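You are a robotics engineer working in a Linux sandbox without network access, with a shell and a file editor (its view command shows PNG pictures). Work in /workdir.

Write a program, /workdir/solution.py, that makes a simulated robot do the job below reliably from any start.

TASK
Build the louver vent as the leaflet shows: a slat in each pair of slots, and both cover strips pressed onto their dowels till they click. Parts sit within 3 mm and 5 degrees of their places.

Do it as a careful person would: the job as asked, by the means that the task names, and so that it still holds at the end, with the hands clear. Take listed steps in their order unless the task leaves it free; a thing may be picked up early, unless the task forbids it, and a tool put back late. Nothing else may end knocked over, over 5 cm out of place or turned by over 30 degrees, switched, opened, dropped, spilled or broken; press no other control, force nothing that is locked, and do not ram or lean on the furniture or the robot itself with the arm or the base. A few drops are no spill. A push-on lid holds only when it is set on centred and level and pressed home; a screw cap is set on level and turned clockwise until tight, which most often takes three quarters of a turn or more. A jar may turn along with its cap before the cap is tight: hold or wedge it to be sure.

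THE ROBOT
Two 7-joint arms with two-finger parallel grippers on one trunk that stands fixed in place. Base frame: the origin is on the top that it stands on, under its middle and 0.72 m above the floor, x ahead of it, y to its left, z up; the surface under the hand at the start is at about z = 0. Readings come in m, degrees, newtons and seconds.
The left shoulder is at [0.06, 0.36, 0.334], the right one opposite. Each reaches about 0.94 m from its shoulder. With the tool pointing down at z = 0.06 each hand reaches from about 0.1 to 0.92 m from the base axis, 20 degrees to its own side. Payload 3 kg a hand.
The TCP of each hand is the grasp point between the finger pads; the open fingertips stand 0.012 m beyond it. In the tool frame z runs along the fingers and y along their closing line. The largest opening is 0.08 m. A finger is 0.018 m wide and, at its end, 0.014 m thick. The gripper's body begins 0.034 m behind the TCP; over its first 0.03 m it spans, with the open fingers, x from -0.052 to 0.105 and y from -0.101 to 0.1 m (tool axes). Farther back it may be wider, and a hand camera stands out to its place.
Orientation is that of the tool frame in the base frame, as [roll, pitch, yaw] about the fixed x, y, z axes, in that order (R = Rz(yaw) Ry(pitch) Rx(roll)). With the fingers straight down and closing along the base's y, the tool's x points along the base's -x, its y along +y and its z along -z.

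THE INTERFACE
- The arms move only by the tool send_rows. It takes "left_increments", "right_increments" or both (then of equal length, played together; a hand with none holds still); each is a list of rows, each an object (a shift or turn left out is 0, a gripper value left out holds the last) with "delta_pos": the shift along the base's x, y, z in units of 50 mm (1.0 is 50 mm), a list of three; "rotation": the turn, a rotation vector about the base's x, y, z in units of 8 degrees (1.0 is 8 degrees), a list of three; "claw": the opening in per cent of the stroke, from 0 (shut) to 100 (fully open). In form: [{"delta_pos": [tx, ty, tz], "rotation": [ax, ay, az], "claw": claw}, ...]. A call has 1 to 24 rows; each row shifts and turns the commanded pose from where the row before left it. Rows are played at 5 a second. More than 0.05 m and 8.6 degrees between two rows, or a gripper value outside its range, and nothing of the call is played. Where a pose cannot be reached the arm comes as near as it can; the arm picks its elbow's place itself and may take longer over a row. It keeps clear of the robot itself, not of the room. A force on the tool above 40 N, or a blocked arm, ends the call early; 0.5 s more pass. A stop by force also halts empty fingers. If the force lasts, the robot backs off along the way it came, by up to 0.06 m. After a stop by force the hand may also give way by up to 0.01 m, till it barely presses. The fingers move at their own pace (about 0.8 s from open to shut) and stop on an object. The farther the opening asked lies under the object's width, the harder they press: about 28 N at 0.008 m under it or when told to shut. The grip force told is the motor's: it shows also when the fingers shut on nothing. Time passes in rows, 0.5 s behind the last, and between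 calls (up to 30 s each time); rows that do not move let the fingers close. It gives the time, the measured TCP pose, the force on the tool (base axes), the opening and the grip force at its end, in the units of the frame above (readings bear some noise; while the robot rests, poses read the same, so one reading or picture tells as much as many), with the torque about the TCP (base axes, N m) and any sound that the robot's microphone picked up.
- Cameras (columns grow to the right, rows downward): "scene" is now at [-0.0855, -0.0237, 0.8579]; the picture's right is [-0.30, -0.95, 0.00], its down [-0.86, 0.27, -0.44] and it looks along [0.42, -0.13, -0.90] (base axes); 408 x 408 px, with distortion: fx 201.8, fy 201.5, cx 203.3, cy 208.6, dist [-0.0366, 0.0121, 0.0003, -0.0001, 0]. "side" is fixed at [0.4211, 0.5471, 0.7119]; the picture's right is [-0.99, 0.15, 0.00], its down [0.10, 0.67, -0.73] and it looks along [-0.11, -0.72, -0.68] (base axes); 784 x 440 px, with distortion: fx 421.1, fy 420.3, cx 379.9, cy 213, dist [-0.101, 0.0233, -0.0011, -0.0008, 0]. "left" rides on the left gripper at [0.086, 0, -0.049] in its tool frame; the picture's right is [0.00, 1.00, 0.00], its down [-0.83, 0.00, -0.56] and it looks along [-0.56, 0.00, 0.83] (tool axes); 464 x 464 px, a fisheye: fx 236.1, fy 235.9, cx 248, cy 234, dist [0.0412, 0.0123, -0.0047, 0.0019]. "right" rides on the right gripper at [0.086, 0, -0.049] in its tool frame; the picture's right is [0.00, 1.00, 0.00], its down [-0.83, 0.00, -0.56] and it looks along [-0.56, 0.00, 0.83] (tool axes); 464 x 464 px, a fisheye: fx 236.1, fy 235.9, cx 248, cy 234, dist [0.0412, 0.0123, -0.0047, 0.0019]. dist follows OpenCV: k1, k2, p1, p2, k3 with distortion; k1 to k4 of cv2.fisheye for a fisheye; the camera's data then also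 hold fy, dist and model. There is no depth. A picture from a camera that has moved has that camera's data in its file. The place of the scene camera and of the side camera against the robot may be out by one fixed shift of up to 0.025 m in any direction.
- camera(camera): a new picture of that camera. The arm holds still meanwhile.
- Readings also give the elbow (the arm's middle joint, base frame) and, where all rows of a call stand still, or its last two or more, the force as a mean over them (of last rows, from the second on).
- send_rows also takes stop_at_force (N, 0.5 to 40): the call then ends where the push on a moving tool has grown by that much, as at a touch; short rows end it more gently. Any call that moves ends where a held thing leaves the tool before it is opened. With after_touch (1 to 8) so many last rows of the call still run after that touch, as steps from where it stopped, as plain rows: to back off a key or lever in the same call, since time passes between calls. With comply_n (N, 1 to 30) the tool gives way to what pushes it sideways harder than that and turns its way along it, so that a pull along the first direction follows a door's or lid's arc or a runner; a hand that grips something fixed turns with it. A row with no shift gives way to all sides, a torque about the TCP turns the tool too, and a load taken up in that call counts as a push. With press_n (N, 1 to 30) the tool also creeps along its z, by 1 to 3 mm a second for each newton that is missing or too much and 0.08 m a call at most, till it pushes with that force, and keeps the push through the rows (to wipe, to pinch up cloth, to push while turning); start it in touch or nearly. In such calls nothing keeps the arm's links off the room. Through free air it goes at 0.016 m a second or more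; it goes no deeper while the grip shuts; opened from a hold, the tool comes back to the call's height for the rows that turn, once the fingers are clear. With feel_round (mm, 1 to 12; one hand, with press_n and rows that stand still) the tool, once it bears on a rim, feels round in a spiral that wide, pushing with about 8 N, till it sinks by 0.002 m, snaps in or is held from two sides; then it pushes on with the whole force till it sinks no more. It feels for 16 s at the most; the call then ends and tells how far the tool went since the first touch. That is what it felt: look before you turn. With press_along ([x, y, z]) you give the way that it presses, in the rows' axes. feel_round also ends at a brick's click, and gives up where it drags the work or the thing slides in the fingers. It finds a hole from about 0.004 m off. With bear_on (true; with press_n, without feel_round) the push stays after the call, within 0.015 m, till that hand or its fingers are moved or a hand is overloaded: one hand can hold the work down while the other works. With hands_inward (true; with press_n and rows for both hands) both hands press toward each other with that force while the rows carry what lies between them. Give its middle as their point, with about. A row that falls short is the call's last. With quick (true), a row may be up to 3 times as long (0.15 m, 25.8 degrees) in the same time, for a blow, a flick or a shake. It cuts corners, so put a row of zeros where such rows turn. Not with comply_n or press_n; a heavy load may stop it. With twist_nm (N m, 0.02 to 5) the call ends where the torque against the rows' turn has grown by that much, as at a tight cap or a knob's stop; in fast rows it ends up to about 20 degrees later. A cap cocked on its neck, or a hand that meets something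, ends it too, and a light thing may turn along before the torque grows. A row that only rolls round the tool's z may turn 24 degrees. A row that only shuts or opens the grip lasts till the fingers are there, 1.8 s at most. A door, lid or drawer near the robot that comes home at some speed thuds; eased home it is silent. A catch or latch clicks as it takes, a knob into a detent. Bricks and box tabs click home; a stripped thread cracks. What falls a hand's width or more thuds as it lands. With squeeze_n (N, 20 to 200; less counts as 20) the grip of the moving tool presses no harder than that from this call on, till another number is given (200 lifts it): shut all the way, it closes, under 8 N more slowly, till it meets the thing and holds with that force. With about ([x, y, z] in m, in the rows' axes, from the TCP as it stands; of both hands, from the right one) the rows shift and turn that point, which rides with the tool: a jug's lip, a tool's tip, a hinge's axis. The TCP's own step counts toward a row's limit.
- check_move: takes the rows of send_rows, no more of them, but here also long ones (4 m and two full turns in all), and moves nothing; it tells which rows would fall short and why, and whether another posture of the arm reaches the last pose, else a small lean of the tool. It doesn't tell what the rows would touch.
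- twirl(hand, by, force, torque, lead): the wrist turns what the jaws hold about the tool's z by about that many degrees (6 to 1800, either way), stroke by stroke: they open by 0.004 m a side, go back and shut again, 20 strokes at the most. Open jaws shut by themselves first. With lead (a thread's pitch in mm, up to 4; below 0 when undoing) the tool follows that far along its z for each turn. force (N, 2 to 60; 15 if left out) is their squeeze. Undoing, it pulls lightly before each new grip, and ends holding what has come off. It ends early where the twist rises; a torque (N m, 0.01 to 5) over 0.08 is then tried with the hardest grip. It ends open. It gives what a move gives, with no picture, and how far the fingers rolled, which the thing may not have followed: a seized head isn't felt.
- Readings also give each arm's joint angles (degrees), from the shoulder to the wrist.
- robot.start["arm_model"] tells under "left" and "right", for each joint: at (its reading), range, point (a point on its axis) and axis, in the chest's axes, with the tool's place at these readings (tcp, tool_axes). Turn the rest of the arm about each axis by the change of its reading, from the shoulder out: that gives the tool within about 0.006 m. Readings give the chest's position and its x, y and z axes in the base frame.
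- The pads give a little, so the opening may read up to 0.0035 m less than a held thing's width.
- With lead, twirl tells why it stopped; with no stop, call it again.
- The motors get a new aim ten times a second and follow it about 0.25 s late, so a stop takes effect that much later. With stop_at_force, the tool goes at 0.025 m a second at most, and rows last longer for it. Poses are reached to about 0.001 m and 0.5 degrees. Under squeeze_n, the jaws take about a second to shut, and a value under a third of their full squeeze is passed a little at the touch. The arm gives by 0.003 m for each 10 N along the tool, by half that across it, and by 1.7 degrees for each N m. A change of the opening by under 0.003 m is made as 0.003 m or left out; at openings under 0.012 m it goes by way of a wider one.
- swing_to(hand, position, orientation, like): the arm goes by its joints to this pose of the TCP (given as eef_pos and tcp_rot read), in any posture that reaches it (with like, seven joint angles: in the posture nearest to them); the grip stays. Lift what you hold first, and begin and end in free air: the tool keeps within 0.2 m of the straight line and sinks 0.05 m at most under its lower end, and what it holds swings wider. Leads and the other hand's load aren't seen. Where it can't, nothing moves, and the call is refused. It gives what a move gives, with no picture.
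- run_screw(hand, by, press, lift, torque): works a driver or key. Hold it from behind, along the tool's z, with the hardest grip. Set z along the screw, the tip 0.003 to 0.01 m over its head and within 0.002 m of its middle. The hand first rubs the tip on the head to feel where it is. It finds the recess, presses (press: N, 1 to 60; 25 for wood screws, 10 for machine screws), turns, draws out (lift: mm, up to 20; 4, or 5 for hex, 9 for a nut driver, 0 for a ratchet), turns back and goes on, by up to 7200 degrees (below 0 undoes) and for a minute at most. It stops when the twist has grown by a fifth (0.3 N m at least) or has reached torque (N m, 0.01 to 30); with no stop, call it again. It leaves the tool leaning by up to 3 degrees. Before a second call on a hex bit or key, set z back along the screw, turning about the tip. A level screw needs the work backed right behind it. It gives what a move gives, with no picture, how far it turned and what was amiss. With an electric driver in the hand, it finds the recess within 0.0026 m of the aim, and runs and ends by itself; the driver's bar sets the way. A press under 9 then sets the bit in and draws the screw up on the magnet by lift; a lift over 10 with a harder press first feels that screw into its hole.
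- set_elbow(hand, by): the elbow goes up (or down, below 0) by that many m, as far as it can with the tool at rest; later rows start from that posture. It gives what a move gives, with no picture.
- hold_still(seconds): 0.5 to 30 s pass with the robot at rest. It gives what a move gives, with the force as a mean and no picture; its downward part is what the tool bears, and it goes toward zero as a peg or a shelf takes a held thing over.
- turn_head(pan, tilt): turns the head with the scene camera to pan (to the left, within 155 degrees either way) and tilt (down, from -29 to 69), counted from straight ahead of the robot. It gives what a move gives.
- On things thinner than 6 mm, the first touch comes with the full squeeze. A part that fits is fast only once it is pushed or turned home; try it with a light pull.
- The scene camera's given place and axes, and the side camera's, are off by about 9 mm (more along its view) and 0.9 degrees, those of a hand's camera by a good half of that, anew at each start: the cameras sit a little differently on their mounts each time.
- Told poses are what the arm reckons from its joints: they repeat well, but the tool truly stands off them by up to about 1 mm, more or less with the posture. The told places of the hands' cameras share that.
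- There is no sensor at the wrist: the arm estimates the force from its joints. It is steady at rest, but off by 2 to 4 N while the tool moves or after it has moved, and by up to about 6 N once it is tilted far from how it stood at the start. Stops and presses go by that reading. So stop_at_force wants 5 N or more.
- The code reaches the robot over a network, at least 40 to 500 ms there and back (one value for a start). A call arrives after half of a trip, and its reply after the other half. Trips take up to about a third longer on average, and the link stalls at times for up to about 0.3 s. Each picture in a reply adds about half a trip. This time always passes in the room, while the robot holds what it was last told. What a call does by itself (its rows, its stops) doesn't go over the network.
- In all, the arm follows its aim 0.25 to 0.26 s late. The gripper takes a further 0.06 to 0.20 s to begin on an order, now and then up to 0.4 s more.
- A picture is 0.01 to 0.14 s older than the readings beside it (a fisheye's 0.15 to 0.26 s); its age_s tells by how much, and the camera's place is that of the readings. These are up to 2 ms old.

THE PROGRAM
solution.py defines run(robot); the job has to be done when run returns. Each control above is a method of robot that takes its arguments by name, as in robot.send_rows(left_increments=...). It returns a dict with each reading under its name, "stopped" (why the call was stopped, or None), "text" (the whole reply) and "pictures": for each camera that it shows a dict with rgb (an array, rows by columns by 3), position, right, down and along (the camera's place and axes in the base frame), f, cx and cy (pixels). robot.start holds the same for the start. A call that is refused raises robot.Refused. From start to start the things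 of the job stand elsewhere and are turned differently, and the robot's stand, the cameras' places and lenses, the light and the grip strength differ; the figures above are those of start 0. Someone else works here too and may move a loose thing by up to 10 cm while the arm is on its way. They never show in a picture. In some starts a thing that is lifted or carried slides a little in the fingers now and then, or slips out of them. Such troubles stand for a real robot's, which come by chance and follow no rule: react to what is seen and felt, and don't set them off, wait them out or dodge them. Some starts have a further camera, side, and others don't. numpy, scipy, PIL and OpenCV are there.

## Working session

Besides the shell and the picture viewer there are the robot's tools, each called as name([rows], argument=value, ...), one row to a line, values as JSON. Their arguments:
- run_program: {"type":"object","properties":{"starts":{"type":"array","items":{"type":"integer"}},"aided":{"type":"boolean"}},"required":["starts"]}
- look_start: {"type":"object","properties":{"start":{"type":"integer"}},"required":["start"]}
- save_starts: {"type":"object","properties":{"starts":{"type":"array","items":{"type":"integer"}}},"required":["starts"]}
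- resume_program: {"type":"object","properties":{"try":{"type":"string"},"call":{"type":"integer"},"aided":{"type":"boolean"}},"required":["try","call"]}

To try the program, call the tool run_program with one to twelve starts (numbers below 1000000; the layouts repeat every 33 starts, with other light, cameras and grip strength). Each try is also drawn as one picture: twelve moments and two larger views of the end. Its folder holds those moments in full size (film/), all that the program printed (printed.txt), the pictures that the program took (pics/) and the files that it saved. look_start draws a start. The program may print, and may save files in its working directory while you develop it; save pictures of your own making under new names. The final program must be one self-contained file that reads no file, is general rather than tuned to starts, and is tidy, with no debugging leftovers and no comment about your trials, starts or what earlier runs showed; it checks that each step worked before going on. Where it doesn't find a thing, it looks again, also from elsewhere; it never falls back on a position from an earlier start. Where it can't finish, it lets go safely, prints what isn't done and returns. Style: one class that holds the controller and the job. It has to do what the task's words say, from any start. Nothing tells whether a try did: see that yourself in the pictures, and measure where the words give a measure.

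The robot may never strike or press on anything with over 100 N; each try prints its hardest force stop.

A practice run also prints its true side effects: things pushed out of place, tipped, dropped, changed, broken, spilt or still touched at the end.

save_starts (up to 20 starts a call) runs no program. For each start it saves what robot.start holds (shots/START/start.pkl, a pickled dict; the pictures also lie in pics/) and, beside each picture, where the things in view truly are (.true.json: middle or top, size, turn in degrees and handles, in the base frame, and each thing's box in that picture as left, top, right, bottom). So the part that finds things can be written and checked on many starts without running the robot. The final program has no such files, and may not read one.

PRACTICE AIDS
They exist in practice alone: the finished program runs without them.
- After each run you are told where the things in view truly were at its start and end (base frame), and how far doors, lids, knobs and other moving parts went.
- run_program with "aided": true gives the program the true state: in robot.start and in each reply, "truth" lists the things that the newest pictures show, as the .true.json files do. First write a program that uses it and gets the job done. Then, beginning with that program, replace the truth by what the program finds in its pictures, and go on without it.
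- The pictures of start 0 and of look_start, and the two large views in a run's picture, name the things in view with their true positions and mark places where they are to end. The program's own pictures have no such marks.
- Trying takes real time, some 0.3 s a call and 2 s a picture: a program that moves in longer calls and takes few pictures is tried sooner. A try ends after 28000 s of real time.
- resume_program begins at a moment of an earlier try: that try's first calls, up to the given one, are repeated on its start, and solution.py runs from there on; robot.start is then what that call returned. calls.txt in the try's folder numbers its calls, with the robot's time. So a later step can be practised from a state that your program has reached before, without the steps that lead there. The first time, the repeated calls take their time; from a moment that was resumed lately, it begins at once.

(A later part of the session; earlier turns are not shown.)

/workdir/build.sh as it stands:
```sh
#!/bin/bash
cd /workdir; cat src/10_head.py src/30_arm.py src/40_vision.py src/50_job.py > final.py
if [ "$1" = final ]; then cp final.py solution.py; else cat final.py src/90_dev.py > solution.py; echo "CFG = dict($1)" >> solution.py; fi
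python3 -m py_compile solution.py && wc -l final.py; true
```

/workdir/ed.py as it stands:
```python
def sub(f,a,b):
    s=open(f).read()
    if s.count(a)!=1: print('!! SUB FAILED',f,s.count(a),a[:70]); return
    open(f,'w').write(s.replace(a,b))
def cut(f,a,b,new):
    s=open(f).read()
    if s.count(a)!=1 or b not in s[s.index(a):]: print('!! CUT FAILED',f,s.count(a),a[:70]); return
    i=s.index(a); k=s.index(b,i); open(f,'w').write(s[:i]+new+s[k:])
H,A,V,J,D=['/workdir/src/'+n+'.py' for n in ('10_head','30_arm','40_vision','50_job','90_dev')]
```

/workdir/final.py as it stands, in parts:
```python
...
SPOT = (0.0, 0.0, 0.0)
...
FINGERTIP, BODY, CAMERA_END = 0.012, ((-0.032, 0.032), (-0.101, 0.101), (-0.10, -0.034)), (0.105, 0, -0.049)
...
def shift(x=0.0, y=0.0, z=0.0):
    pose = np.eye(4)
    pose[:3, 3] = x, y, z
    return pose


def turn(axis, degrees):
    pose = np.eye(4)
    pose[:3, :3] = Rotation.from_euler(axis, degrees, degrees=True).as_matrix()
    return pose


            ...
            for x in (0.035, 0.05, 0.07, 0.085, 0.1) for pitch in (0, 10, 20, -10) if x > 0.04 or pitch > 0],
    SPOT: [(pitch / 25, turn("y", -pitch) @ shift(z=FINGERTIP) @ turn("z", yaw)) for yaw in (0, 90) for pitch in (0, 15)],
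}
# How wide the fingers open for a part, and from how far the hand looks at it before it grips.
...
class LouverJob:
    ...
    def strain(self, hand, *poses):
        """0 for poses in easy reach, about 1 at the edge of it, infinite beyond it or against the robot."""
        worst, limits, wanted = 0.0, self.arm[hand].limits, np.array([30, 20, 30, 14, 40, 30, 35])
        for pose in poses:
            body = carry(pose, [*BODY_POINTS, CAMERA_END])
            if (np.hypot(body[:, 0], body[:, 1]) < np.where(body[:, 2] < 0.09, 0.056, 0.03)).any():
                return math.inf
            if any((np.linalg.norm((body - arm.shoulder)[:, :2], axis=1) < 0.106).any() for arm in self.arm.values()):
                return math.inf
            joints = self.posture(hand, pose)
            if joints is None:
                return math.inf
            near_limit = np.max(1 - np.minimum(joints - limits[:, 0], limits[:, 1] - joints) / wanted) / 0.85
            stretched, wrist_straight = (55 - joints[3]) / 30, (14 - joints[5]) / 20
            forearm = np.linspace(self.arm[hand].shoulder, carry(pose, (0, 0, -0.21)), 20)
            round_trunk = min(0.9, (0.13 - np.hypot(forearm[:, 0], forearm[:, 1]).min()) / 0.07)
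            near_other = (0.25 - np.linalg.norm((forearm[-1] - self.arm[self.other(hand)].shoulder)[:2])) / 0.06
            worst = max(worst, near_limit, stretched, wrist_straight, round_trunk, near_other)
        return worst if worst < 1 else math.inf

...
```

```bash
cd /workdir && python3 - <<'E'
from ed import *
sub(H,"""    SPOT: [(pitch / 25, turn("y", -pitch) @ shift(z=FINGERTIP) @ turn("z", yaw)) for yaw in (0, 90) for pitch in (0, 15)],
""","""    SPOT: [(cost, turn("y", -pitch) @ shift(z=FINGERTIP) @ turn("z", yaw))
           for cost, pitch in ((0, 15), (0.3, 0)) for yaw in (0, 90)],
""")
sub(A,"(14 - joints[5]) / 20","(20 - joints[5]) / 26")
E
./build.sh 'limit=2400'; python3 lint.py; cat src/40_vision.py
```

```text
1483 final.py
unknown attrs set() unused methods {'__init__', 'run'}
unused top [] long 0

    # ---------------------------------------------------------------- pictures

    def look(self, hand):
        """A new picture from a hand, once that has stood still for longer than a picture is old."""
        self.send(hand, [{}])
        picture = self.robot.camera(camera=hand)["pictures"][hand]
        return self.develop(hand, picture, self.tool(hand), self.opening(hand))

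    def develop(self, hand, picture, tool, opening):
        """Maps of how red (like the bench), brown (like a slat) and light a picture is, and of where it is clear."""
        view = SimpleNamespace(hand=hand, tool=tool, lens=picture, rgb=picture["rgb"].astype(np.float32))
        rows, columns = np.indices(view.rgb.shape[:2])
        across, down = (columns - picture["cx"]) / picture["f"], (rows - picture["cy"]) / picture["fy"]
        view.clear = ((np.hypot(across, down) < 1.07) & (down < 0.70 - 0.23 * across ** 2)).astype(np.uint8)
        for side in (-1, 1):
            for near, far, top, bottom in ((0.0, 0.016, -0.007, 0.012), (0.008, 0.029, -0.040, -0.006)):
                finger = (-0.01, 0.01), side * (opening / 2 + np.array([near, far])), (top, bottom)
                self.hide(view, carry(tool, list(itertools.product(*finger))))
        r, g, b = np.log(cv2.GaussianBlur(view.rgb, (0, 0), 0.7) + 6).transpose(2, 0, 1)
        red, brown = r - 2 * g + b, g - b
        if hand not in self.bench_colour:
            bench = (view.clear > 0) & (red > np.percentile(red[view.clear > 0], 75))
            self.bench_colour[hand] = np.median(red[bench]), np.median(brown[bench])
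        bench_red, bench_brown = self.bench_colour[hand]
        view.red, view.brown, view.light = 1 + (red - bench_red) / 0.45, (brown - bench_brown) / 0.35, g
        view.tone = np.dstack([0.5 * view.red, 0.7 * view.brown, view.light])
        return view

    def hide(self, view, corners):
        outline = cv2.convexHull(np.round(self.project(view, corners)).astype(np.int32))
        cv2.fillConvexPoly(view.clear, outline, 0)
        cv2.polylines(view.clear, [outline], True, 0, 5)

    def camera(self, view):
        return view.tool @ self.mount[view.hand]

    def project(self, view, points, camera=None):
        local = carry(inv(self.camera(view) if camera is None else camera), points)
        radius = np.hypot(local[..., 0], local[..., 1]) + 1e-12
        angle, lens = np.arctan2(radius, local[..., 2]), view.lens
        bent = angle * np.polyval([*lens["dist"][::-1], 1], np.minimum(angle, 1.4) ** 2)
        return local[..., :2] * (bent / radius)[..., None] * (lens["f"], lens["fy"]) + (lens["cx"], lens["cy"])

    @staticmethod
    def sample(image, pixels):
        pixels = pixels.astype(np.float32)
        return cv2.remap(image, pixels[..., 0], pixels[..., 1], cv2.INTER_LINEAR)

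    def visible(self, view, pixels):
        return self.sample(view.clear, pixels[None])[0] > 0

    # ---------------------------------------------------------------- finding things by their colours

    def overhead(self, views, centre, size, cell):
        """The views' maps laid out on a level square round a centre; the nearest camera counts most."""
        steps = (np.arange(size) - (size - 1) / 2) * cell
        points = centre + np.stack([*np.meshgrid(steps, steps), np.zeros((size, size))], axis=-1)
        total, weights = 0, 1e-9
        for view in views:
            pixels = self.project(view, points)
            distance = np.linalg.norm(points - self.camera(view)[:3, 3], axis=-1, keepdims=True)
            weight = self.sample(view.clear, pixels)[..., None] * distance ** -12
            yellow = (cv2.blur(view.brown, (3, 3)) > 1.25) & (view.light > np.median(view.light))
            brown = np.clip(view.brown, 0, 1) * (1 - cv2.dilate(yellow.astype(np.uint8), np.ones((7, 7))))
            maps = [np.clip(view.red, 0, 1), brown, view.light, np.ones_like(view.red)]
            total, weights = total + weight * self.sample(np.dstack(maps), pixels), weights + weight
        return (total / weights).astype(np.float32)

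    def search(self, views, centre, reach, cell, angles, score, least, size):
        """Slides and turns a pattern over the overhead maps; gives its best places, apart by a size, best first."""
        inner, margin = 2 * round(reach / cell) + 1, round((size[0] / 2 + 0.04) / cell)
        count = inner + 2 * margin
        maps, middle, found = self.overhead(views, centre, count, cell), (count - 1) / 2, []
        for angle in angles:
            turned = cv2.warpAffine(maps, cv2.getRotationMatrix2D((middle, middle), angle, 1), (count, count))

            @functools.cache
            def means(length, width):
                sums = cv2.split(cv2.blur(turned, tuple(2 * int(side / cell / 2) + 1 for side in (length, width))))
                return [total / (sums[3] + 1e-3) for total in sums[:3]] + [sums[3]]

            def patch(length, width, along=0.0, across=0.0):
                row, column = margin + round(across / cell), margin + round(along / cell)
                window = np.s_[row:row + inner, column:column + inner]
                red, brown, light, seen = (mean[window] for mean in means(length, width))
                return SimpleNamespace(red=red, brown=brown, light=light, seen=seen)

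            scores = score(patch)
            for row, column in np.argwhere((scores > least) & (scores == cv2.dilate(scores, np.ones((7, 7))))) + margin:
                if math.hypot(row - middle, column - middle) * cell < reach:
                    place = shift(*centre) @ turn("z", angle) @ shift((column - middle) * cell, (row - middle) * cell)
                    found.append((float(scores[row - margin, column - margin]), place))
        kept = []
        for _, place in sorted(found, key=lambda item: -item[0]):
            if not any((np.abs(carry(inv(other), place[:3, 3])[:2]) < size).all() for other in kept):
                kept.append(place)
        return kept

    @staticmethod
    def frame_score(patch):
        sides = [patch(0.32, 0.028, across=s * 0.098) for s in (-1, 1)]
        sides += [patch(0.028, 0.18, along=s * 0.168) for s in (-1, 1)]
        worst = np.max([side.red + 1 - side.seen for side in sides], axis=0)
        return patch(0.26, 0.12).red - worst - np.mean([side.red for side in sides], axis=0)

    @staticmethod
    def leaflet_score(patch):
        third, end = LEAFLET[1] / 3, LEAFLET[1] / 2
        foot = [patch(third, 0.02, along, 0.012).light - patch(third, 0.008, along, -0.008).light
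                for along in (-third, 0, third)]
        ends = [patch(0.02, 0.02, s * (end - 0.015), 0.012).light - patch(0.02, 0.02, s * (end + 0.018), 0.012).light
                for s in (-1, 1)]
        return np.mean(np.minimum(foot, 1), axis=0) + np.mean(np.minimum(ends, 1), axis=0)

    @staticmethod
    def stand_score(patch):
        parts = [patch(0.07, 0.045, along, across) for along in (-0.035, 0.035) for across in (-0.022, 0.022)]
        return np.min([np.minimum(part.brown, 1 - part.red) * part.seen for part in parts], axis=0)

    @staticmethod
    def strip_score(patch):
        def step(inner, outer):
            return np.clip(inner.light - outer.light, -0.6, 0.6) * np.minimum(inner.seen, outer.seen)

        thirds = []
        for along in (-0.105, 0.0, 0.105):
            top = patch(0.105, 0.021, along)
            sides = [step(top, patch(0.105, 0.004, along, s * 0.019)) for s in (-1, 1)]
            thirds.append((np.min(sides, axis=0) + np.mean(sides, axis=0)) / 2 - 0.5 * top.brown - top.red)
        ends = [step(patch(0.012, 0.018, s * 0.152), patch(0.012, 0.018, s * 0.169)) for s in (-1, 1)]
        return (np.min(thirds, axis=0) + np.mean(thirds, axis=0)) / 2 + 0.3 * np.sum(ends, axis=0)

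    @staticmethod
    def holes_score(patch):
        def darkness(along):
            hole, round_it = patch(0.004, 0.004, along), ((0.008, 0), (-0.008, 0), (0, 0.008), (0, -0.008))
            rim = np.min([patch(0.004, 0.004, along + x, y).light for x, y in round_it], axis=0)
            return (rim - hole.light) * hole.seen

        holes = darkness(-DOWEL_X), darkness(DOWEL_X)
        return np.sum(holes, axis=0) * (np.min(holes, axis=0) > 0.1)

    @staticmethod
    def slat_score(patch):
        def wood(p):
            return np.exp(p.light) * p.brown

        top = wood(patch(0.15, 0.004)) + 5
        ridge = [1 - wood(patch(0.15, 0.002, across=s * 0.006)) / top for s in (-1, 1)]
        tips = [(wood(patch(0.008, 0.004, s * 0.072)) - wood(patch(0.008, 0.004, s * 0.084))) / top for s in (-1, 1)]
        brown = np.min([patch(0.05, 0.004, along).brown for along in (-0.05, 0.0, 0.05)], axis=0)
        shape = np.min(ridge, axis=0) + np.mean(ridge, axis=0) + np.clip(tips, -1, 1).mean(axis=0)
        return np.minimum(brown, 0.8) * shape

    @staticmethod
    def lying_score(size, patch):
        def step(inner, outer):
            change = np.abs(inner.light - outer.light) + np.abs(inner.brown - outer.brown)
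            return np.minimum(change + outer.red - inner.red, 0.6)

        x, y = size[0] / 2, size[1] / 2
        steps = [step(*(patch(0.6 * x, 0.004, along * x, s * (y + gap)) for gap in (-0.006, 0.005)))
                 for along in (-0.65, 0, 0.65) for s in (-1, 1)]
        steps += [step(*(patch(0.004, y, s * (x + gap)) for gap in (-0.01, 0.008))) for s in (-1, 1)]
        middle = patch(1.8 * x, y)
        off_colour = np.maximum(0.6 - middle.brown if size == FLAT else middle.brown - 0.3, 0)
        return (np.mean(steps, axis=0) - middle.red - off_colour) * middle.seen

    # ---------------------------------------------------------------- measuring things by their edges

    @staticmethod
    def edge(start, end, count, inward):
        """Points of a straight edge, each with the edge's direction and the side on which the part lies."""
        start, along = np.array(start, float), np.subtract(end, start)
        return [(start + along * (i + 0.5) / count, along / np.linalg.norm(along), inward) for i in range(count)]

    def frame_edges(self):
        (x_out, y_out), (x_in, y_in), z, edges = FRAME_OUT, FRAME_IN, FRAME_TOP, []
        for s in (-1, 1):
            edges += self.edge((s * x_out, -y_out, z), (s * x_out, y_out, z), 30, (-s, 0, 0))
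            edges += self.edge((-x_out, s * y_out, z), (x_out, s * y_out, z), 50, (0, -s, 0))
            edges += self.edge((s * x_in, -y_in, z), (s * x_in, y_in, z), 25, (s, 0, 0))
            for slot in range(SLOTS):
                high = FIRST_MOUTH - slot * SLOT_PITCH + MOUTH / 2
                low = high - MOUTH
                edges += self.edge((low - 0.002, s * y_in, z), (high - SLOT_PITCH + 0.002, s * y_in, z), 4, (0, s, 0))
                edges += self.edge((low + 0.0015, s * SLOT_BACK, z), (low + 0.005, s * SLOT_BACK, z), 2, (0, s, 0))
                for x, side in ((low, -1), (high, 1)):
                    edges += self.edge((x, s * (y_in + 0.002), z), (x, s * (SLOT_BACK - 0.002), z), 2, (side, 0, 0))
        return np.array(edges)

    def strip_edges(self):
        x, y, edges = STRIP[0] / 2, STRIP[1] / 2, []
        for s in (-1, 1):
            edges += self.edge((-x, s * y, 0), (x, s * y, 0), 60, (0, -s, 0))
        for angle in np.linspace(0, 2 * np.pi, 24, endpoint=False):
            out = np.array([math.cos(angle), math.sin(angle), 0])
            edges.append((HOLE / 2 * out + (DOWEL_X, 0, 0), (-out[1], out[0], 0), out))
        return np.array(edges)

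    def outline(self, view, pose, size, counts=(12, 50)):
        """The outline of a chamfered part, as a view shows it at this pose."""
        eye, edges = carry(inv(pose), self.camera(view)[:3, 3]), []
        for (axis, count), s in itertools.product(enumerate(counts), (-1, 1)):
            half, out, along = size[axis] / 2, s * np.eye(3)[axis], np.eye(3)[1 - axis] * (size[1 - axis] / 2 - CHAMFER)
            corners = (half - CHAMFER, 0), (half, CHAMFER), (half, size[2] - CHAMFER), (half - CHAMFER, size[2])
            reach, depth = max(corners, key=lambda corner: math.atan2(corner[0] - eye @ out, corner[1] - eye[2]))
            middle = reach * out + (0, 0, depth)
            edges += self.edge(middle - along, middle + along, count, -out)
        return np.array(edges)

    def near_outline(self, view, pose, size):
        """The outline of a part without the end that lies away from the camera."""
        edges = self.outline(view, pose, size)
        return edges[edges[:, 2, 0] <= 0]

    def contrast(self, view, poses, edges, reach):
        """How much the colour changes within reach (pixels) across each edge point, for each of many poses."""
        points, along = (edges[:, k] @ poses[:, :3, :3].transpose(0, 2, 1) for k in (0, 1))
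        points = points + poses[:, None, :3, 3]
        at = self.project(view, points)
        normals = (self.project(view, points + 1e-4 * along) - at)[..., ::-1] * (1, -1)
        normals *= reach / (np.linalg.norm(normals, axis=2, keepdims=True) + 1e-12)
        change = self.sample(view.tone, at + normals) - self.sample(view.tone, at - normals)
        return np.linalg.norm(change, axis=2) * self.sample(view.clear, at)

    def trace(self, view, image, pixels, normals, spans):
        """How far along its normal from each pixel the image steps up most, and whether it does so clearly."""
        steps = np.arange(-2 * math.ceil(spans.max()) - 7, 2 * math.ceil(spans.max()) + 8) / 2
        line, sideways = pixels[:, None] + steps[:, None] * normals[:, None], (normals[:, ::-1] * (1, -1))[:, None]

        def rise(picture):
            profile = sum(self.sample(picture, line + k * sideways) for k in (-1, 0, 1)) / 3
            return profile[:, 4:] - profile[:, :-4]

        kind, colour, steps = rise(image), np.linalg.norm(rise(view.rgb), axis=2), steps[2:-2]
        clear = self.sample(view.clear, line)[:, 2:-2]
        best = np.argmax(kind * clear * np.exp(-(steps / spans[:, None]) ** 4), axis=1)
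        colour = colour * (np.abs(steps - steps[best][:, None]) < 2.1)
        weight = np.maximum(colour - 0.6 * colour.max(axis=1, keepdims=True), 0) + 1e-9
        return (weight * steps).sum(axis=1) / weight.sum(axis=1), kind[np.arange(len(best)), best] > 0.06

    def fit(self, views, edges, channel, pose, doubt, mount_doubt=(0, 0)):
        """Moves a pose, by about its doubt (3 shifts, 3 turns), till the edges lie on steps of a channel in the views.

        Gives the pose, the change of the camera's mount and the share of the edges in sight that were met:
        of those along the model or of those across it, whichever is less.
        """
        scale = np.r_[doubt[:3], np.radians(doubt[3:]), [mount_doubt[0]] * 3, [math.radians(mount_doubt[1])] * 3]
        change, met = np.zeros(12), 0.0

        def pixels(view, points, values):
            moved, remounted = nudge((values * scale).reshape(2, 6))
            return self.project(view, carry(pose @ moved, points), self.camera(view) @ remounted)

        for trust in (1.0, 0.7, 0.45, 0.3, 0.15, 0.07, 0.0, 0.0):
            found = []
            for view in views:
                points, along, inward = edges[self.visible(view, pixels(view, edges[:, 0], change))].transpose(1, 0, 2)
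                if not len(points):
                    continue
                at = pixels(view, points, change)
                tangents, inner = (pixels(view, points + 1e-4 * way, change) - at for way in (along, inward))
                normals = tangents[:, ::-1] * (1, -1)
                normals *= np.sign((inner * normals).sum(axis=1, keepdims=True))
                normals /= np.linalg.norm(normals, axis=1, keepdims=True) + 1e-12
                slopes = np.stack([((pixels(view, points, change + 0.01 * unit) - at) * normals).sum(axis=1) * 100
                                   for unit in np.eye(12)], axis=1)
                spans = np.minimum(2.5 + 2.5 * trust * np.linalg.norm(slopes, axis=1), 70)
                misses, good = self.trace(view, channel[0] * view.brown + channel[1] * view.light, at, normals, spans)
                found.append(np.column_stack([slopes, misses, spans, good, np.abs(inward[:, 0]) > 0.5]))
            if not found:
                break
            table = np.concatenate(found)
            slopes, (misses, spans, good, across), step = table[:, :12], table[:, 12:].T, np.zeros(12)
            for _ in range(8):
                weights = 0.1 * good / ((spans / 8) ** 2 + (misses - slopes @ step) ** 2)
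                step = np.linalg.solve(slopes.T * weights @ slopes + np.eye(12), slopes.T * weights @ misses - change)
            hits = good * (np.abs(misses - slopes @ step) < 0.9)
            change, met = change + step, min(hits @ group / max(group.sum(), 6) for group in (across, 1 - across))
        return SimpleNamespace(pose=pose @ nudge((change * scale)[:6]), met=met, mount=nudge((change * scale)[6:]))

    def likeness(self, views, poses, size, reach):
        """How well each of many like poses of a lying part suits the views: steps all round it, plain wood within."""
        face = np.array(list(itertools.product(np.linspace(-0.47, 0.47, 9), (-0.38, 0, 0.38), [0]))) * size
        points, scores = face @ poses[:, :3, :3].transpose(0, 2, 1) + poses[:, None, :3, 3], []
        for view in views:
            edges, pixels = self.outline(view, poses[0], size, (4, 12)), self.project(view, points)
            seen = self.visible(view, self.project(view, carry(poses[0], edges[:, 0]))).reshape(-1, 4).all(axis=1)
            if seen.sum() < 5:
                continue
            steps = np.minimum(self.contrast(view, poses, edges, reach), 0.6)
            steps = steps.reshape(len(poses), -1, 4).mean(axis=2)[:, seen]
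            tones = self.sample(view.tone, pixels[:, self.visible(view, pixels[0])])
            uneven = np.linalg.norm((tones - np.median(tones, axis=1, keepdims=True)) * (1, 1, 0.5), axis=2)
            red, brown = tones[..., 0] / 0.5, tones[..., 1] / 0.7
            off_colour = np.maximum(red - 0.3, 0) + np.maximum(0.5 - brown if size == FLAT else brown - 0.35, 0)
            scores.append(steps.mean(axis=1) + 0.5 * steps.min(axis=1) - (uneven + off_colour).mean(axis=1))
        sunk = np.minimum(points[..., 2].min(axis=1) - size[2] / 2, 0)
        return sum(scores) / max(len(scores), 2) + 50 * sunk

    def climb(self, views, size, pose):
        """The likest pose of a lying part near a rough one, as (likeness, pose), by ever finer random trials."""
        poses, doubt = pose[None], (0.006, 0.004, 0.01, 0.3, 0.015 / size[0], 0.005 / size[0])
        for spread in np.geomspace(1, 0.04, 12):
            steps = self.chance.normal(size=(250, 6)) * spread * doubt
            trials = np.concatenate([poses, poses[self.chance.integers(len(poses), size=len(steps))] @ nudge(steps)])
            scores = self.likeness(views, trials, size, 1.2 + 4 * spread)
            poses = trials[np.argsort(-scores)[:12]]
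        return float(scores.max()), poses[0]
```

run_program(starts=[165,166,167,168,169,170,171,172,173,174,175,180])

```text
start 165: the program ran to its end; ended at 502 s after 359 calls; force stops 0; side effects: none; picture: runs/054_start165/film.png
truly, at the start (base frame, m): louver slat middle [0.409, 0.246, 0.031], turned -88.0 degrees; louver slat middle [0.41, 0.206, 0.031], turned -88.0 degrees; louver slat middle [0.412, 0.166, 0.031], turned -88.0 degrees; louver slat middle [0.413, 0.126, 0.031], turned -88.0 degrees; louver slat middle [0.345, -0.39, 0.031], turned -124.0 degrees; louver slat middle [0.322, -0.423, 0.031], turned -124.0 degrees; louver slat middle [0.3, -0.456, 0.031], turned -124.0 degrees; louver slat middle [0.278, -0.489, 0.031], turned -124.0 degrees; louver slat middle [0.256, -0.523, 0.031], turned -124.0 degrees; cover strip middle [0.215, -0.083, 0.006], turned -92.0 degrees; cover strip middle [0.276, -0.134, 0.006], turned -89.0 degrees; slat stand middle [0.3, -0.456, 0.012], turned -34.0 degrees; leaflet middle [0.702, -0.117, 0.133], turned -93.0 degrees; louver frame middle [0.445, -0.13, 0.023], turned -90.0 degrees; slat stand middle [0.411, 0.186, 0.012], turned 2.0 degrees; folding rule middle [0.73, -0.6, 0.017], turned -80.0 degrees
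truly, at the end (base frame, m): louver slat middle [0.445, -0.157, 0.02], turned -90.0 degrees; louver slat middle [0.445, -0.185, 0.02], turned -90.0 degrees; louver slat middle [0.446, -0.213, 0.02], turned -90.0 degrees; louver slat middle [0.445, -0.241, 0.02], turned -90.0 degrees; louver slat middle [0.445, -0.129, 0.02], turned -90.0 degrees; louver slat middle [0.445, -0.101, 0.02], turned -90.0 degrees; louver slat middle [0.445, -0.073, 0.02], turned -90.0 degrees; louver slat middle [0.445, -0.045, 0.02], turned -90.0 degrees; louver slat middle [0.446, -0.017, 0.02], turned -90.0 degrees; cover strip middle [0.528, -0.129, 0.042], turned -90.0 degrees; cover strip middle [0.362, -0.129, 0.042], turned -90.0 degrees
empty [] covers 2 forced 0

start 166: the program ran to its end; ended at 544 s after 408 calls; force stops 0; side effects: none; picture: runs/054_start166/film.png
truly, at the start (base frame, m): louver slat middle [0.462, 0.498, 0.031], turned -88.0 degrees; louver slat middle [0.463, 0.458, 0.031], turned -88.0 degrees; louver slat middle [0.464, 0.418, 0.031], turned -88.0 degrees; louver slat middle [0.465, 0.378, 0.031], turned -88.0 degrees; louver slat middle [0.32, -0.186, 0.031], turned -91.0 degrees; louver slat middle [0.319, -0.226, 0.031], turned -91.0 degrees; louver slat middle [0.319, -0.266, 0.031], turned -91.0 degrees; louver slat middle [0.318, -0.306, 0.031], turned -91.0 degrees; louver slat middle [0.317, -0.346, 0.031], turned -91.0 degrees; cover strip middle [0.157, -0.021, 0.006], turned -77.0 degrees; cover strip middle [0.249, 0.073, 0.006], turned -85.0 degrees; leaflet middle [0.692, 0.199, 0.133], turned -90.0 degrees; slat stand middle [0.319, -0.266, 0.012], turned -1.0 degrees; slat stand middle [0.464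, 0.438, 0.012], turned 2.0 degrees; folding rule middle [0.73, -0.4, 0.017], turned -80.0 degrees; louver frame middle [0.445, 0.07, 0.023], turned -90.0 degrees
truly, at the end (base frame, m): louver slat middle [0.446, 0.183, 0.02], turned -90.0 degrees; louver slat middle [0.445, 0.155, 0.02], turned -90.0 degrees; louver slat middle [0.446, 0.127, 0.02], turned -90.0 degrees; louver slat middle [0.445, 0.099, 0.02], turned -90.0 degrees; louver slat middle [0.445, -0.041, 0.02], turned -90.0 degrees; louver slat middle [0.446, -0.013, 0.02], turned -90.0 degrees; louver slat middle [0.445, 0.015, 0.02], turned -90.0 degrees; louver slat middle [0.445, 0.043, 0.02], turned -90.0 degrees; louver slat middle [0.445, 0.071, 0.02], turned -90.0 degrees; cover strip middle [0.363, 0.071, 0.042], turned -90.0 degrees; cover strip middle [0.529, 0.071, 0.042], turned -90.0 degrees
empty [] covers 2 forced 0 262s slat_is_home x

start 167: the program ran to its end; ended at 581 s after 458 calls; force stops 0; side effects: none; picture: runs/054_start167/film.png
truly, at the start (base frame, m): louver slat middle [0.571, 0.379, 0.031], turned -117.0 degrees; louver slat middle [0.552, 0.344, 0.031], turned -117.0 degrees; louver slat middle [0.534, 0.308, 0.031], turned -117.0 degrees; louver slat middle [0.516, 0.272, 0.031], turned -117.0 degrees; louver slat middle [0.418, -0.296, 0.031], turned -92.0 degrees; louver slat middle [0.417, -0.336, 0.031], turned -92.0 degrees; louver slat middle [0.415, -0.376, 0.031], turned -92.0 degrees; louver slat middle [0.413, -0.416, 0.031], turned -92.0 degrees; louver slat middle [0.412, -0.456, 0.031], turned -92.0 degrees; cover strip middle [0.176, 0.014, 0.006], turned 93.0 degrees; cover strip middle [0.274, -0.044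, 0.006], turned -87.0 degrees; leaflet middle [0.719, 0.0, 0.133], turned -90.0 degrees; slat stand middle [0.415, -0.376, 0.012], turned -2.0 degrees; louver frame middle [0.445, -0.03, 0.023], turned -90.0 degrees; slat stand middle [0.543, 0.326, 0.012], turned -27.0 degrees
truly, at the end (base frame, m): louver slat middle [0.445, -0.001, 0.02], turned -90.0 degrees; louver slat middle [0.445, -0.029, 0.02], turned -90.0 degrees; louver slat middle [0.445, -0.057, 0.02], turned -90.0 degrees; louver slat middle [0.445, -0.085, 0.02], turned -90.0 degrees; louver slat middle [0.446, -0.141, 0.02], turned -90.0 degrees; louver slat middle [0.445, -0.113, 0.02], turned -90.0 degrees; louver slat middle [0.445, 0.027, 0.02], turned -90.0 degrees; louver slat middle [0.446, 0.055, 0.02], turned -90.0 degrees; louver slat middle [0.445, 0.083, 0.02], turned -90.0 degrees; cover strip middle [0.362, -0.029, 0.042], turned 90.0 degrees; cover strip middle [0.528, -0.029, 0.042], turned -90.0 degrees
empty [] covers 2 forced 0 334s insert_slat x

start 168: the program ran to its end; ended at 944 s after 582 calls; force stops 0; side effects: none; picture: runs/054_start168/film.png
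truly, at the start (base frame, m): louver slat middle [0.384, 0.471, 0.031], turned -108.0 degrees; louver slat middle [0.372, 0.433, 0.031], turned -108.0 degrees; louver slat middle [0.36, 0.394, 0.031], turned -108.0 degrees; louver slat middle [0.348, 0.356, 0.031], turned -108.0 degrees; louver slat middle [0.459, -0.213, 0.031], turned -90.0 degrees; louver slat middle [0.458, -0.253, 0.031], turned -90.0 degrees; louver slat middle [0.458, -0.293, 0.031], turned -90.0 degrees; louver slat middle [0.458, -0.333, 0.031], turned -90.0 degrees; louver slat middle [0.458, -0.373, 0.031], turned -90.0 degrees; cover strip middle [0.141, 0.124, 0.006], turned -92.0 degrees; cover strip middle [0.264, 0.09, 0.006], turned -81.0 degrees; leaflet middle [0.696, 0.084, 0.133], turned -89.0 degrees; slat stand middle [0.458, -0.293, 0.012], turned 0.0 degrees; folding rule middle [0.73, -0.4, 0.017], turned -80.0 degrees; slat stand middle [0.366, 0.414, 0.012], turned -18.0 degrees; louver frame middle [0.445, 0.07, 0.023], turned -90.0 degrees
truly, at the end (base frame, m): louver slat middle [0.446, 0.127, 0.02], turned -90.0 degrees; louver slat middle [0.445, 0.155, 0.02], turned -90.0 degrees; louver slat middle [0.446, 0.183, 0.02], turned -90.0 degrees; louver slat middle [0.445, 0.043, 0.02], turned -90.0 degrees; louver slat middle [0.445, -0.041, 0.02], turned -90.0 degrees; louver slat middle [0.446, -0.013, 0.02], turned -90.0 degrees; louver slat middle [0.446, 0.015, 0.02], turned -90.0 degrees; louver slat middle [0.446, 0.071, 0.02], turned -90.0 degrees; louver slat middle [0.446, 0.099, 0.02], turned -90.0 degrees; cover strip middle [0.362, 0.07, 0.042], turned -90.0 degrees; cover strip middle [0.528, 0.071, 0.042], turned -90.0 degrees
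empty [] covers 2 forced 0 142s insert_slat x; 306s insert_slat x; 463s insert_slat x

start 169: the program ran to its end; ended at 528 s after 386 calls; force stops 0; side effects: none; picture: runs/054_start169/film.png
truly, at the start (base frame, m): louver slat middle [0.486, 0.456, 0.031], turned -90.0 degrees; louver slat middle [0.486, 0.416, 0.031], turned -90.0 degrees; louver slat middle [0.486, 0.376, 0.031], turned -90.0 degrees; louver slat middle [0.487, 0.336, 0.031], turned -90.0 degrees; louver slat middle [0.349, -0.263, 0.031], turned -116.0 degrees; louver slat middle [0.331, -0.299, 0.031], turned -116.0 degrees; louver slat middle [0.314, -0.335, 0.031], turned -116.0 degrees; louver slat middle [0.297, -0.371, 0.031], turned -116.0 degrees; louver slat middle [0.279, -0.407, 0.031], turned -116.0 degrees; cover strip middle [0.135, 0.073, 0.006], turned 68.0 degrees; cover strip middle [0.251, 0.025, 0.006], turned -93.0 degrees; leaflet middle [0.687, 0.097, 0.133], turned -88.0 degrees; folding rule middle [0.73, -0.45, 0.017], turned -80.0 degrees; slat stand middle [0.486, 0.396, 0.012], turned 0.0 degrees; louver frame middle [0.445, 0.02, 0.023], turned -90.0 degrees; slat stand middle [0.314, -0.335, 0.012], turned -26.0 degrees
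truly, at the end (base frame, m): louver slat middle [0.445, 0.105, 0.02], turned -90.0 degrees; louver slat middle [0.445, 0.077, 0.02], turned -90.0 degrees; louver slat middle [0.445, 0.049, 0.02], turned -90.0 degrees; louver slat middle [0.445, 0.021, 0.02], turned -90.0 degrees; louver slat middle [0.446, -0.091, 0.02], turned -90.0 degrees; louver slat middle [0.446, -0.063, 0.02], turned -90.0 degrees; louver slat middle [0.445, -0.035, 0.02], turned -90.0 degrees; louver slat middle [0.446, -0.007, 0.02], turned -90.0 degrees; louver slat middle [0.445, 0.133, 0.02], turned -90.0 degrees; cover strip middle [0.362, 0.02, 0.042], turned 90.0 degrees; cover strip middle [0.528, 0.021, 0.042], turned -90.0 degrees
empty [] covers 2 forced 0

start 170: the program ran to its end; ended at 496 s after 372 calls; force stops 0; side effects: none; picture: runs/054_start170/film.png
truly, at the start (base frame, m): louver slat middle [0.503, 0.44, 0.031], turned -113.0 degrees; louver slat middle [0.487, 0.403, 0.031], turned -113.0 degrees; louver slat middle [0.472, 0.366, 0.031], turned -113.0 degrees; louver slat middle [0.456, 0.33, 0.031], turned -113.0 degrees; louver slat middle [0.423, -0.18, 0.031], turned -99.0 degrees; louver slat middle [0.417, -0.219, 0.031], turned -99.0 degrees; louver slat middle [0.411, -0.259, 0.031], turned -99.0 degrees; louver slat middle [0.405, -0.298, 0.031], turned -99.0 degrees; louver slat middle [0.399, -0.338, 0.031], turned -99.0 degrees; cover strip middle [0.133, 0.105, 0.006], turned -87.0 degrees; cover strip middle [0.236, -0.076, 0.006], turned -104.0 degrees; leaflet middle [0.706, -0.041, 0.133], turned -85.0 degrees; louver frame middle [0.445, 0.07, 0.023], turned -90.0 degrees; slat stand middle [0.411,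 -0.259, 0.012], turned -9.0 degrees; slat stand middle [0.479, 0.385, 0.012], turned -23.0 degrees; folding rule middle [0.73, -0.4, 0.017], turned -80.0 degrees
truly, at the end (base frame, m): louver slat middle [0.445, 0.183, 0.02], turned -90.0 degrees; louver slat middle [0.445, 0.155, 0.02], turned -90.0 degrees; louver slat middle [0.445, 0.127, 0.02], turned -90.0 degrees; louver slat middle [0.445, 0.099, 0.02], turned -90.0 degrees; louver slat middle [0.445, -0.041, 0.02], turned -90.0 degrees; louver slat middle [0.445, -0.013, 0.02], turned -90.0 degrees; louver slat middle [0.445, 0.015, 0.02], turned -90.0 degrees; louver slat middle [0.446, 0.043, 0.02], turned -90.0 degrees; louver slat middle [0.445, 0.071, 0.02], turned -90.0 degrees; cover strip middle [0.362, 0.07, 0.042], turned -90.0 degrees; cover strip middle [0.528, 0.071, 0.042], turned -90.0 degrees
empty [] covers 2 forced 0

start 171: the program ran to its end; ended at 681 s after 446 calls; force stops 0; side effects: none; picture: runs/054_start171/film.png
truly, at the start (base frame, m): louver slat middle [0.512, 0.385, 0.031], turned -117.0 degrees; louver slat middle [0.494, 0.349, 0.031], turned -117.0 degrees; louver slat middle [0.476, 0.314, 0.031], turned -117.0 degrees; louver slat middle [0.458, 0.278, 0.031], turned -117.0 degrees; louver slat middle [0.477, -0.334, 0.031], turned -116.0 degrees; louver slat middle [0.459, -0.37, 0.031], turned -116.0 degrees; louver slat middle [0.441, -0.406, 0.031], turned -116.0 degrees; louver slat middle [0.424, -0.442, 0.031], turned -116.0 degrees; louver slat middle [0.406, -0.478, 0.031], turned -116.0 degrees; cover strip middle [0.15, 0.097, 0.006], turned 76.0 degrees; cover strip middle [0.242, -0.147, 0.006], turned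 -93.0 degrees; slat stand middle [0.441, -0.406, 0.012], turned -26.0 degrees; leaflet middle [0.723, -0.118, 0.133], turned -91.0 degrees; louver frame middle [0.445, -0.03, 0.023], turned -90.0 degrees; slat stand middle [0.485, 0.332, 0.012], turned -27.0 degrees; spring clamp middle [0.751, 0.436, 0.012], turned -98.0 degrees
truly, at the end (base frame, m): louver slat middle [0.445, 0.027, 0.02], turned -90.0 degrees; louver slat middle [0.445, -0.001, 0.02], turned -90.0 degrees; louver slat middle [0.445, -0.057, 0.02], turned -90.0 degrees; louver slat middle [0.445, -0.085, 0.02], turned -90.0 degrees; louver slat middle [0.445, -0.141, 0.02], turned -90.0 degrees; louver slat middle [0.445, -0.113, 0.02], turned -90.0 degrees; louver slat middle [0.445, -0.029, 0.02], turned -90.0 degrees; louver slat middle [0.445, 0.055, 0.02], turned -90.0 degrees; louver slat middle [0.445, 0.083, 0.02], turned -90.0 degrees; cover strip middle [0.362, -0.03, 0.042], turned 90.0 degrees; cover strip middle [0.528, -0.029, 0.042], turned -90.0 degrees
empty [] covers 2 forced 0 308s insert_slat x

start 172: the program ran to its end; ended at 797 s after 545 calls; force stops 0; side effects: none; picture: runs/054_start172/film.png
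truly, at the start (base frame, m): louver slat middle [0.43, 0.491, 0.031], turned -104.0 degrees; louver slat middle [0.421, 0.452, 0.031], turned -104.0 degrees; louver slat middle [0.411, 0.413, 0.031], turned -104.0 degrees; louver slat middle [0.401, 0.375, 0.031], turned -104.0 degrees; louver slat middle [0.465, -0.218, 0.031], turned -91.0 degrees; louver slat middle [0.464, -0.258, 0.031], turned -91.0 degrees; louver slat middle [0.464, -0.298, 0.031], turned -91.0 degrees; louver slat middle [0.463, -0.338, 0.031], turned -91.0 degrees; louver slat middle [0.462, -0.378, 0.031], turned -91.0 degrees; cover strip middle [0.174, -0.114, 0.006], turned -129.0 degrees; cover strip middle [0.274, 0.405, 0.006], turned 89.0 degrees; leaflet middle [0.694, 0.026, 0.133], turned -88.0 degrees; louver frame middle [0.445, 0.07, 0.023], turned -90.0 degrees; slat stand middle [0.416, 0.433, 0.012], turned -14.0 degrees; slat stand middle [0.464, -0.298, 0.012], turned -1.0 degrees; folding rule middle [0.73, -0.4, 0.017], turned -80.0 degrees
truly, at the end (base frame, m): louver slat middle [0.445, 0.183, 0.02], turned -90.0 degrees; louver slat middle [0.445, 0.155, 0.02], turned -90.0 degrees; louver slat middle [0.445, 0.127, 0.02], turned -90.0 degrees; louver slat middle [0.445, 0.099, 0.02], turned -90.0 degrees; louver slat middle [0.445, -0.041, 0.02], turned -90.0 degrees; louver slat middle [0.446, -0.013, 0.02], turned -90.0 degrees; louver slat middle [0.446, 0.015, 0.02], turned -90.0 degrees; louver slat middle [0.445, 0.043, 0.02], turned -90.0 degrees; louver slat middle [0.445, 0.071, 0.02], turned -90.0 degrees; cover strip middle [0.528, 0.071, 0.042], turned -90.0 degrees; cover strip middle [0.362, 0.07, 0.042], turned 90.0 degrees
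empty [] covers 2 forced 0 257s insert_slat x; 351s insert_slat x; 650s SLIP

start 173: the program ran to its end; ended at 574 s after 395 calls; force stops 0; side effects: none; picture: runs/054_start173/film.png
truly, at the start (base frame, m): louver slat middle [0.518, 0.323, 0.031], turned -127.0 degrees; louver slat middle [0.494, 0.291, 0.031], turned -127.0 degrees; louver slat middle [0.47, 0.259, 0.031], turned -127.0 degrees; louver slat middle [0.446, 0.227, 0.031], turned -127.0 degrees; louver slat middle [0.36, -0.351, 0.031], turned -111.0 degrees; louver slat middle [0.346, -0.388, 0.031], turned -111.0 degrees; louver slat middle [0.331, -0.425, 0.031], turned -111.0 degrees; louver slat middle [0.317, -0.462, 0.031], turned -111.0 degrees; louver slat middle [0.302, -0.5, 0.031], turned -111.0 degrees; cover strip middle [0.148, -0.006, 0.006], turned -107.0 degrees; cover strip middle [0.261, -0.099, 0.006], turned -89.0 degrees; leaflet middle [0.697, -0.085, 0.133], turned -87.0 degrees; slat stand middle [0.331, -0.425, 0.012], turned -21.0 degrees; louver frame middle [0.445, -0.08, 0.023], turned -90.0 degrees; slat stand middle [0.482, 0.275, 0.012], turned -37.0 degrees
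truly, at the end (base frame, m): louver slat middle [0.445, -0.051, 0.02], turned -90.0 degrees; louver slat middle [0.446, -0.079, 0.02], turned -90.0 degrees; louver slat middle [0.446, -0.107, 0.02], turned -90.0 degrees; louver slat middle [0.446, -0.135, 0.02], turned -90.0 degrees; louver slat middle [0.446, -0.191, 0.02], turned -90.0 degrees; louver slat middle [0.446, -0.163, 0.02], turned -90.0 degrees; louver slat middle [0.446, -0.023, 0.02], turned -90.0 degrees; louver slat middle [0.445, 0.005, 0.02], turned -90.0 degrees; louver slat middle [0.446, 0.033, 0.02], turned -90.0 degrees; cover strip middle [0.529, -0.079, 0.042], turned -90.0 degrees; cover strip middle [0.363, -0.079, 0.042], turned -90.0 degrees
empty [] covers 2 forced 0 449s take x

start 174: the program ran to its end; ended at 515 s after 385 calls; force stops 0; side effects: none; picture: runs/054_start174/film.png
truly, at the start (base frame, m): louver slat middle [0.335, 0.276, 0.031], turned -103.0 degrees; louver slat middle [0.326, 0.237, 0.031], turned -103.0 degrees; louver slat middle [0.318, 0.198, 0.031], turned -103.0 degrees; louver slat middle [0.309, 0.159, 0.031], turned -103.0 degrees; louver slat middle [0.344, -0.431, 0.031], turned -75.0 degrees; louver slat middle [0.354, -0.47, 0.031], turned -75.0 degrees; louver slat middle [0.364, -0.508, 0.031], turned -75.0 degrees; louver slat middle [0.374, -0.547, 0.031], turned -75.0 degrees; louver slat middle [0.385, -0.586, 0.031], turned -75.0 degrees; cover strip middle [0.113, -0.142, 0.006], turned 96.0 degrees; cover strip middle [0.265, -0.198, 0.006], turned -95.0 degrees; leaflet middle [0.714, -0.11, 0.133], turned -91.0 degrees; slat stand middle [0.364, -0.508, 0.012], turned 15.0 degrees; louver frame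 middle [0.445, -0.13, 0.023], turned -90.0 degrees; slat stand middle [0.322, 0.217, 0.012], turned -13.0 degrees
truly, at the end (base frame, m): louver slat middle [0.446, -0.157, 0.02], turned -90.0 degrees; louver slat middle [0.445, -0.185, 0.02], turned -90.0 degrees; louver slat middle [0.445, -0.213, 0.02], turned -90.0 degrees; louver slat middle [0.446, -0.241, 0.02], turned -90.0 degrees; louver slat middle [0.446, -0.017, 0.02], turned -90.0 degrees; louver slat middle [0.446, -0.045, 0.02], turned -90.0 degrees; louver slat middle [0.445, -0.073, 0.02], turned -90.0 degrees; louver slat middle [0.445, -0.101, 0.02], turned -90.0 degrees; louver slat middle [0.446, -0.129, 0.02], turned -90.0 degrees; cover strip middle [0.363, -0.129, 0.042], turned 90.0 degrees; cover strip middle [0.529, -0.129, 0.042], turned -90.0 degrees
empty [] covers 2 forced 0

start 175: the program ran to its end; ended at 503 s after 370 calls; force stops 0; side effects: none; picture: runs/054_start175/film.png
truly, at the start (base frame, m): louver slat middle [0.445, 0.251, 0.031], turned -74.0 degrees; louver slat middle [0.456, 0.213, 0.031], turned -74.0 degrees; louver slat middle [0.467, 0.174, 0.031], turned -74.0 degrees; louver slat middle [0.478, 0.136, 0.031], turned -74.0 degrees; louver slat middle [0.506, -0.435, 0.031], turned -115.0 degrees; louver slat middle [0.489, -0.471, 0.031], turned -115.0 degrees; louver slat middle [0.472, -0.507, 0.031], turned -115.0 degrees; louver slat middle [0.455, -0.544, 0.031], turned -115.0 degrees; louver slat middle [0.438, -0.58, 0.031], turned -115.0 degrees; cover strip middle [0.112, -0.136, 0.006], turned -77.0 degrees; cover strip middle [0.223, -0.091, 0.006], turned -86.0 degrees; leaflet middle [0.651, -0.129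, 0.133], turned -94.0 degrees; slat stand middle [0.472, -0.507, 0.012], turned -25.0 degrees; louver frame middle [0.395, -0.13, 0.023], turned -90.0 degrees; slat stand middle [0.462, 0.194, 0.012], turned 16.0 degrees; folding rule middle [0.68, -0.6, 0.017], turned -80.0 degrees
truly, at the end (base frame, m): louver slat middle [0.395, -0.101, 0.02], turned -90.0 degrees; louver slat middle [0.395, -0.129, 0.02], turned -90.0 degrees; louver slat middle [0.395, -0.157, 0.02], turned -90.0 degrees; louver slat middle [0.395, -0.185, 0.02], turned -90.0 degrees; louver slat middle [0.395, -0.241, 0.02], turned -90.0 degrees; louver slat middle [0.395, -0.213, 0.02], turned -90.0 degrees; louver slat middle [0.395, -0.073, 0.02], turned -90.0 degrees; louver slat middle [0.396, -0.045, 0.02], turned -90.0 degrees; louver slat middle [0.396, -0.017, 0.02], turned -90.0 degrees; cover strip middle [0.313, -0.129, 0.042], turned -90.0 degrees; cover strip middle [0.479, -0.129, 0.042], turned -90.0 degrees
empty [] covers 2 forced 0

start 180: the program ran to its end; ended at 490 s after 377 calls; force stops 0; side effects: none; picture: runs/054_start180/film.png
truly, at the start (base frame, m): louver slat middle [0.33, 0.429, 0.031], turned -124.0 degrees; louver slat middle [0.308, 0.395, 0.031], turned -124.0 degrees; louver slat middle [0.286, 0.362, 0.031], turned -124.0 degrees; louver slat middle [0.264, 0.329, 0.031], turned -124.0 degrees; louver slat middle [0.419, -0.268, 0.031], turned -67.0 degrees; louver slat middle [0.435, -0.305, 0.031], turned -67.0 degrees; louver slat middle [0.45, -0.341, 0.031], turned -67.0 degrees; louver slat middle [0.466, -0.378, 0.031], turned -67.0 degrees; louver slat middle [0.482, -0.415, 0.031], turned -67.0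 degrees; cover strip middle [0.126, 0.116, 0.006], turned 106.0 degrees; cover strip middle [0.221, 0.047, 0.006], turned -89.0 degrees; slat stand middle [0.45, -0.341, 0.012], turned 23.0 degrees; leaflet middle [0.635, 0.065, 0.133], turned -90.0 degrees; louver frame middle [0.395, 0.02, 0.023], turned -90.0 degrees; folding rule middle [0.68, -0.45, 0.017], turned -80.0 degrees; slat stand middle [0.297, 0.379, 0.012], turned -34.0 degrees
truly, at the end (base frame, m): louver slat middle [0.396, 0.133, 0.02], turned -90.0 degrees; louver slat middle [0.395, 0.105, 0.02], turned -90.0 degrees; louver slat middle [0.396, 0.077, 0.02], turned -90.0 degrees; louver slat middle [0.395, 0.049, 0.02], turned -90.0 degrees; louver slat middle [0.395, -0.091, 0.02], turned -90.0 degrees; louver slat middle [0.396, -0.063, 0.02], turned -90.0 degrees; louver slat middle [0.395, -0.035, 0.02], turned -90.0 degrees; louver slat middle [0.396, -0.007, 0.02], turned -90.0 degrees; louver slat middle [0.395, 0.021, 0.02], turned -90.0 degrees; cover strip middle [0.313, 0.021, 0.042], turned 90.0 degrees; cover strip middle [0.479, 0.021, 0.042], turned -90.0 degrees
empty [] covers 2 forced 0 415s drag
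```

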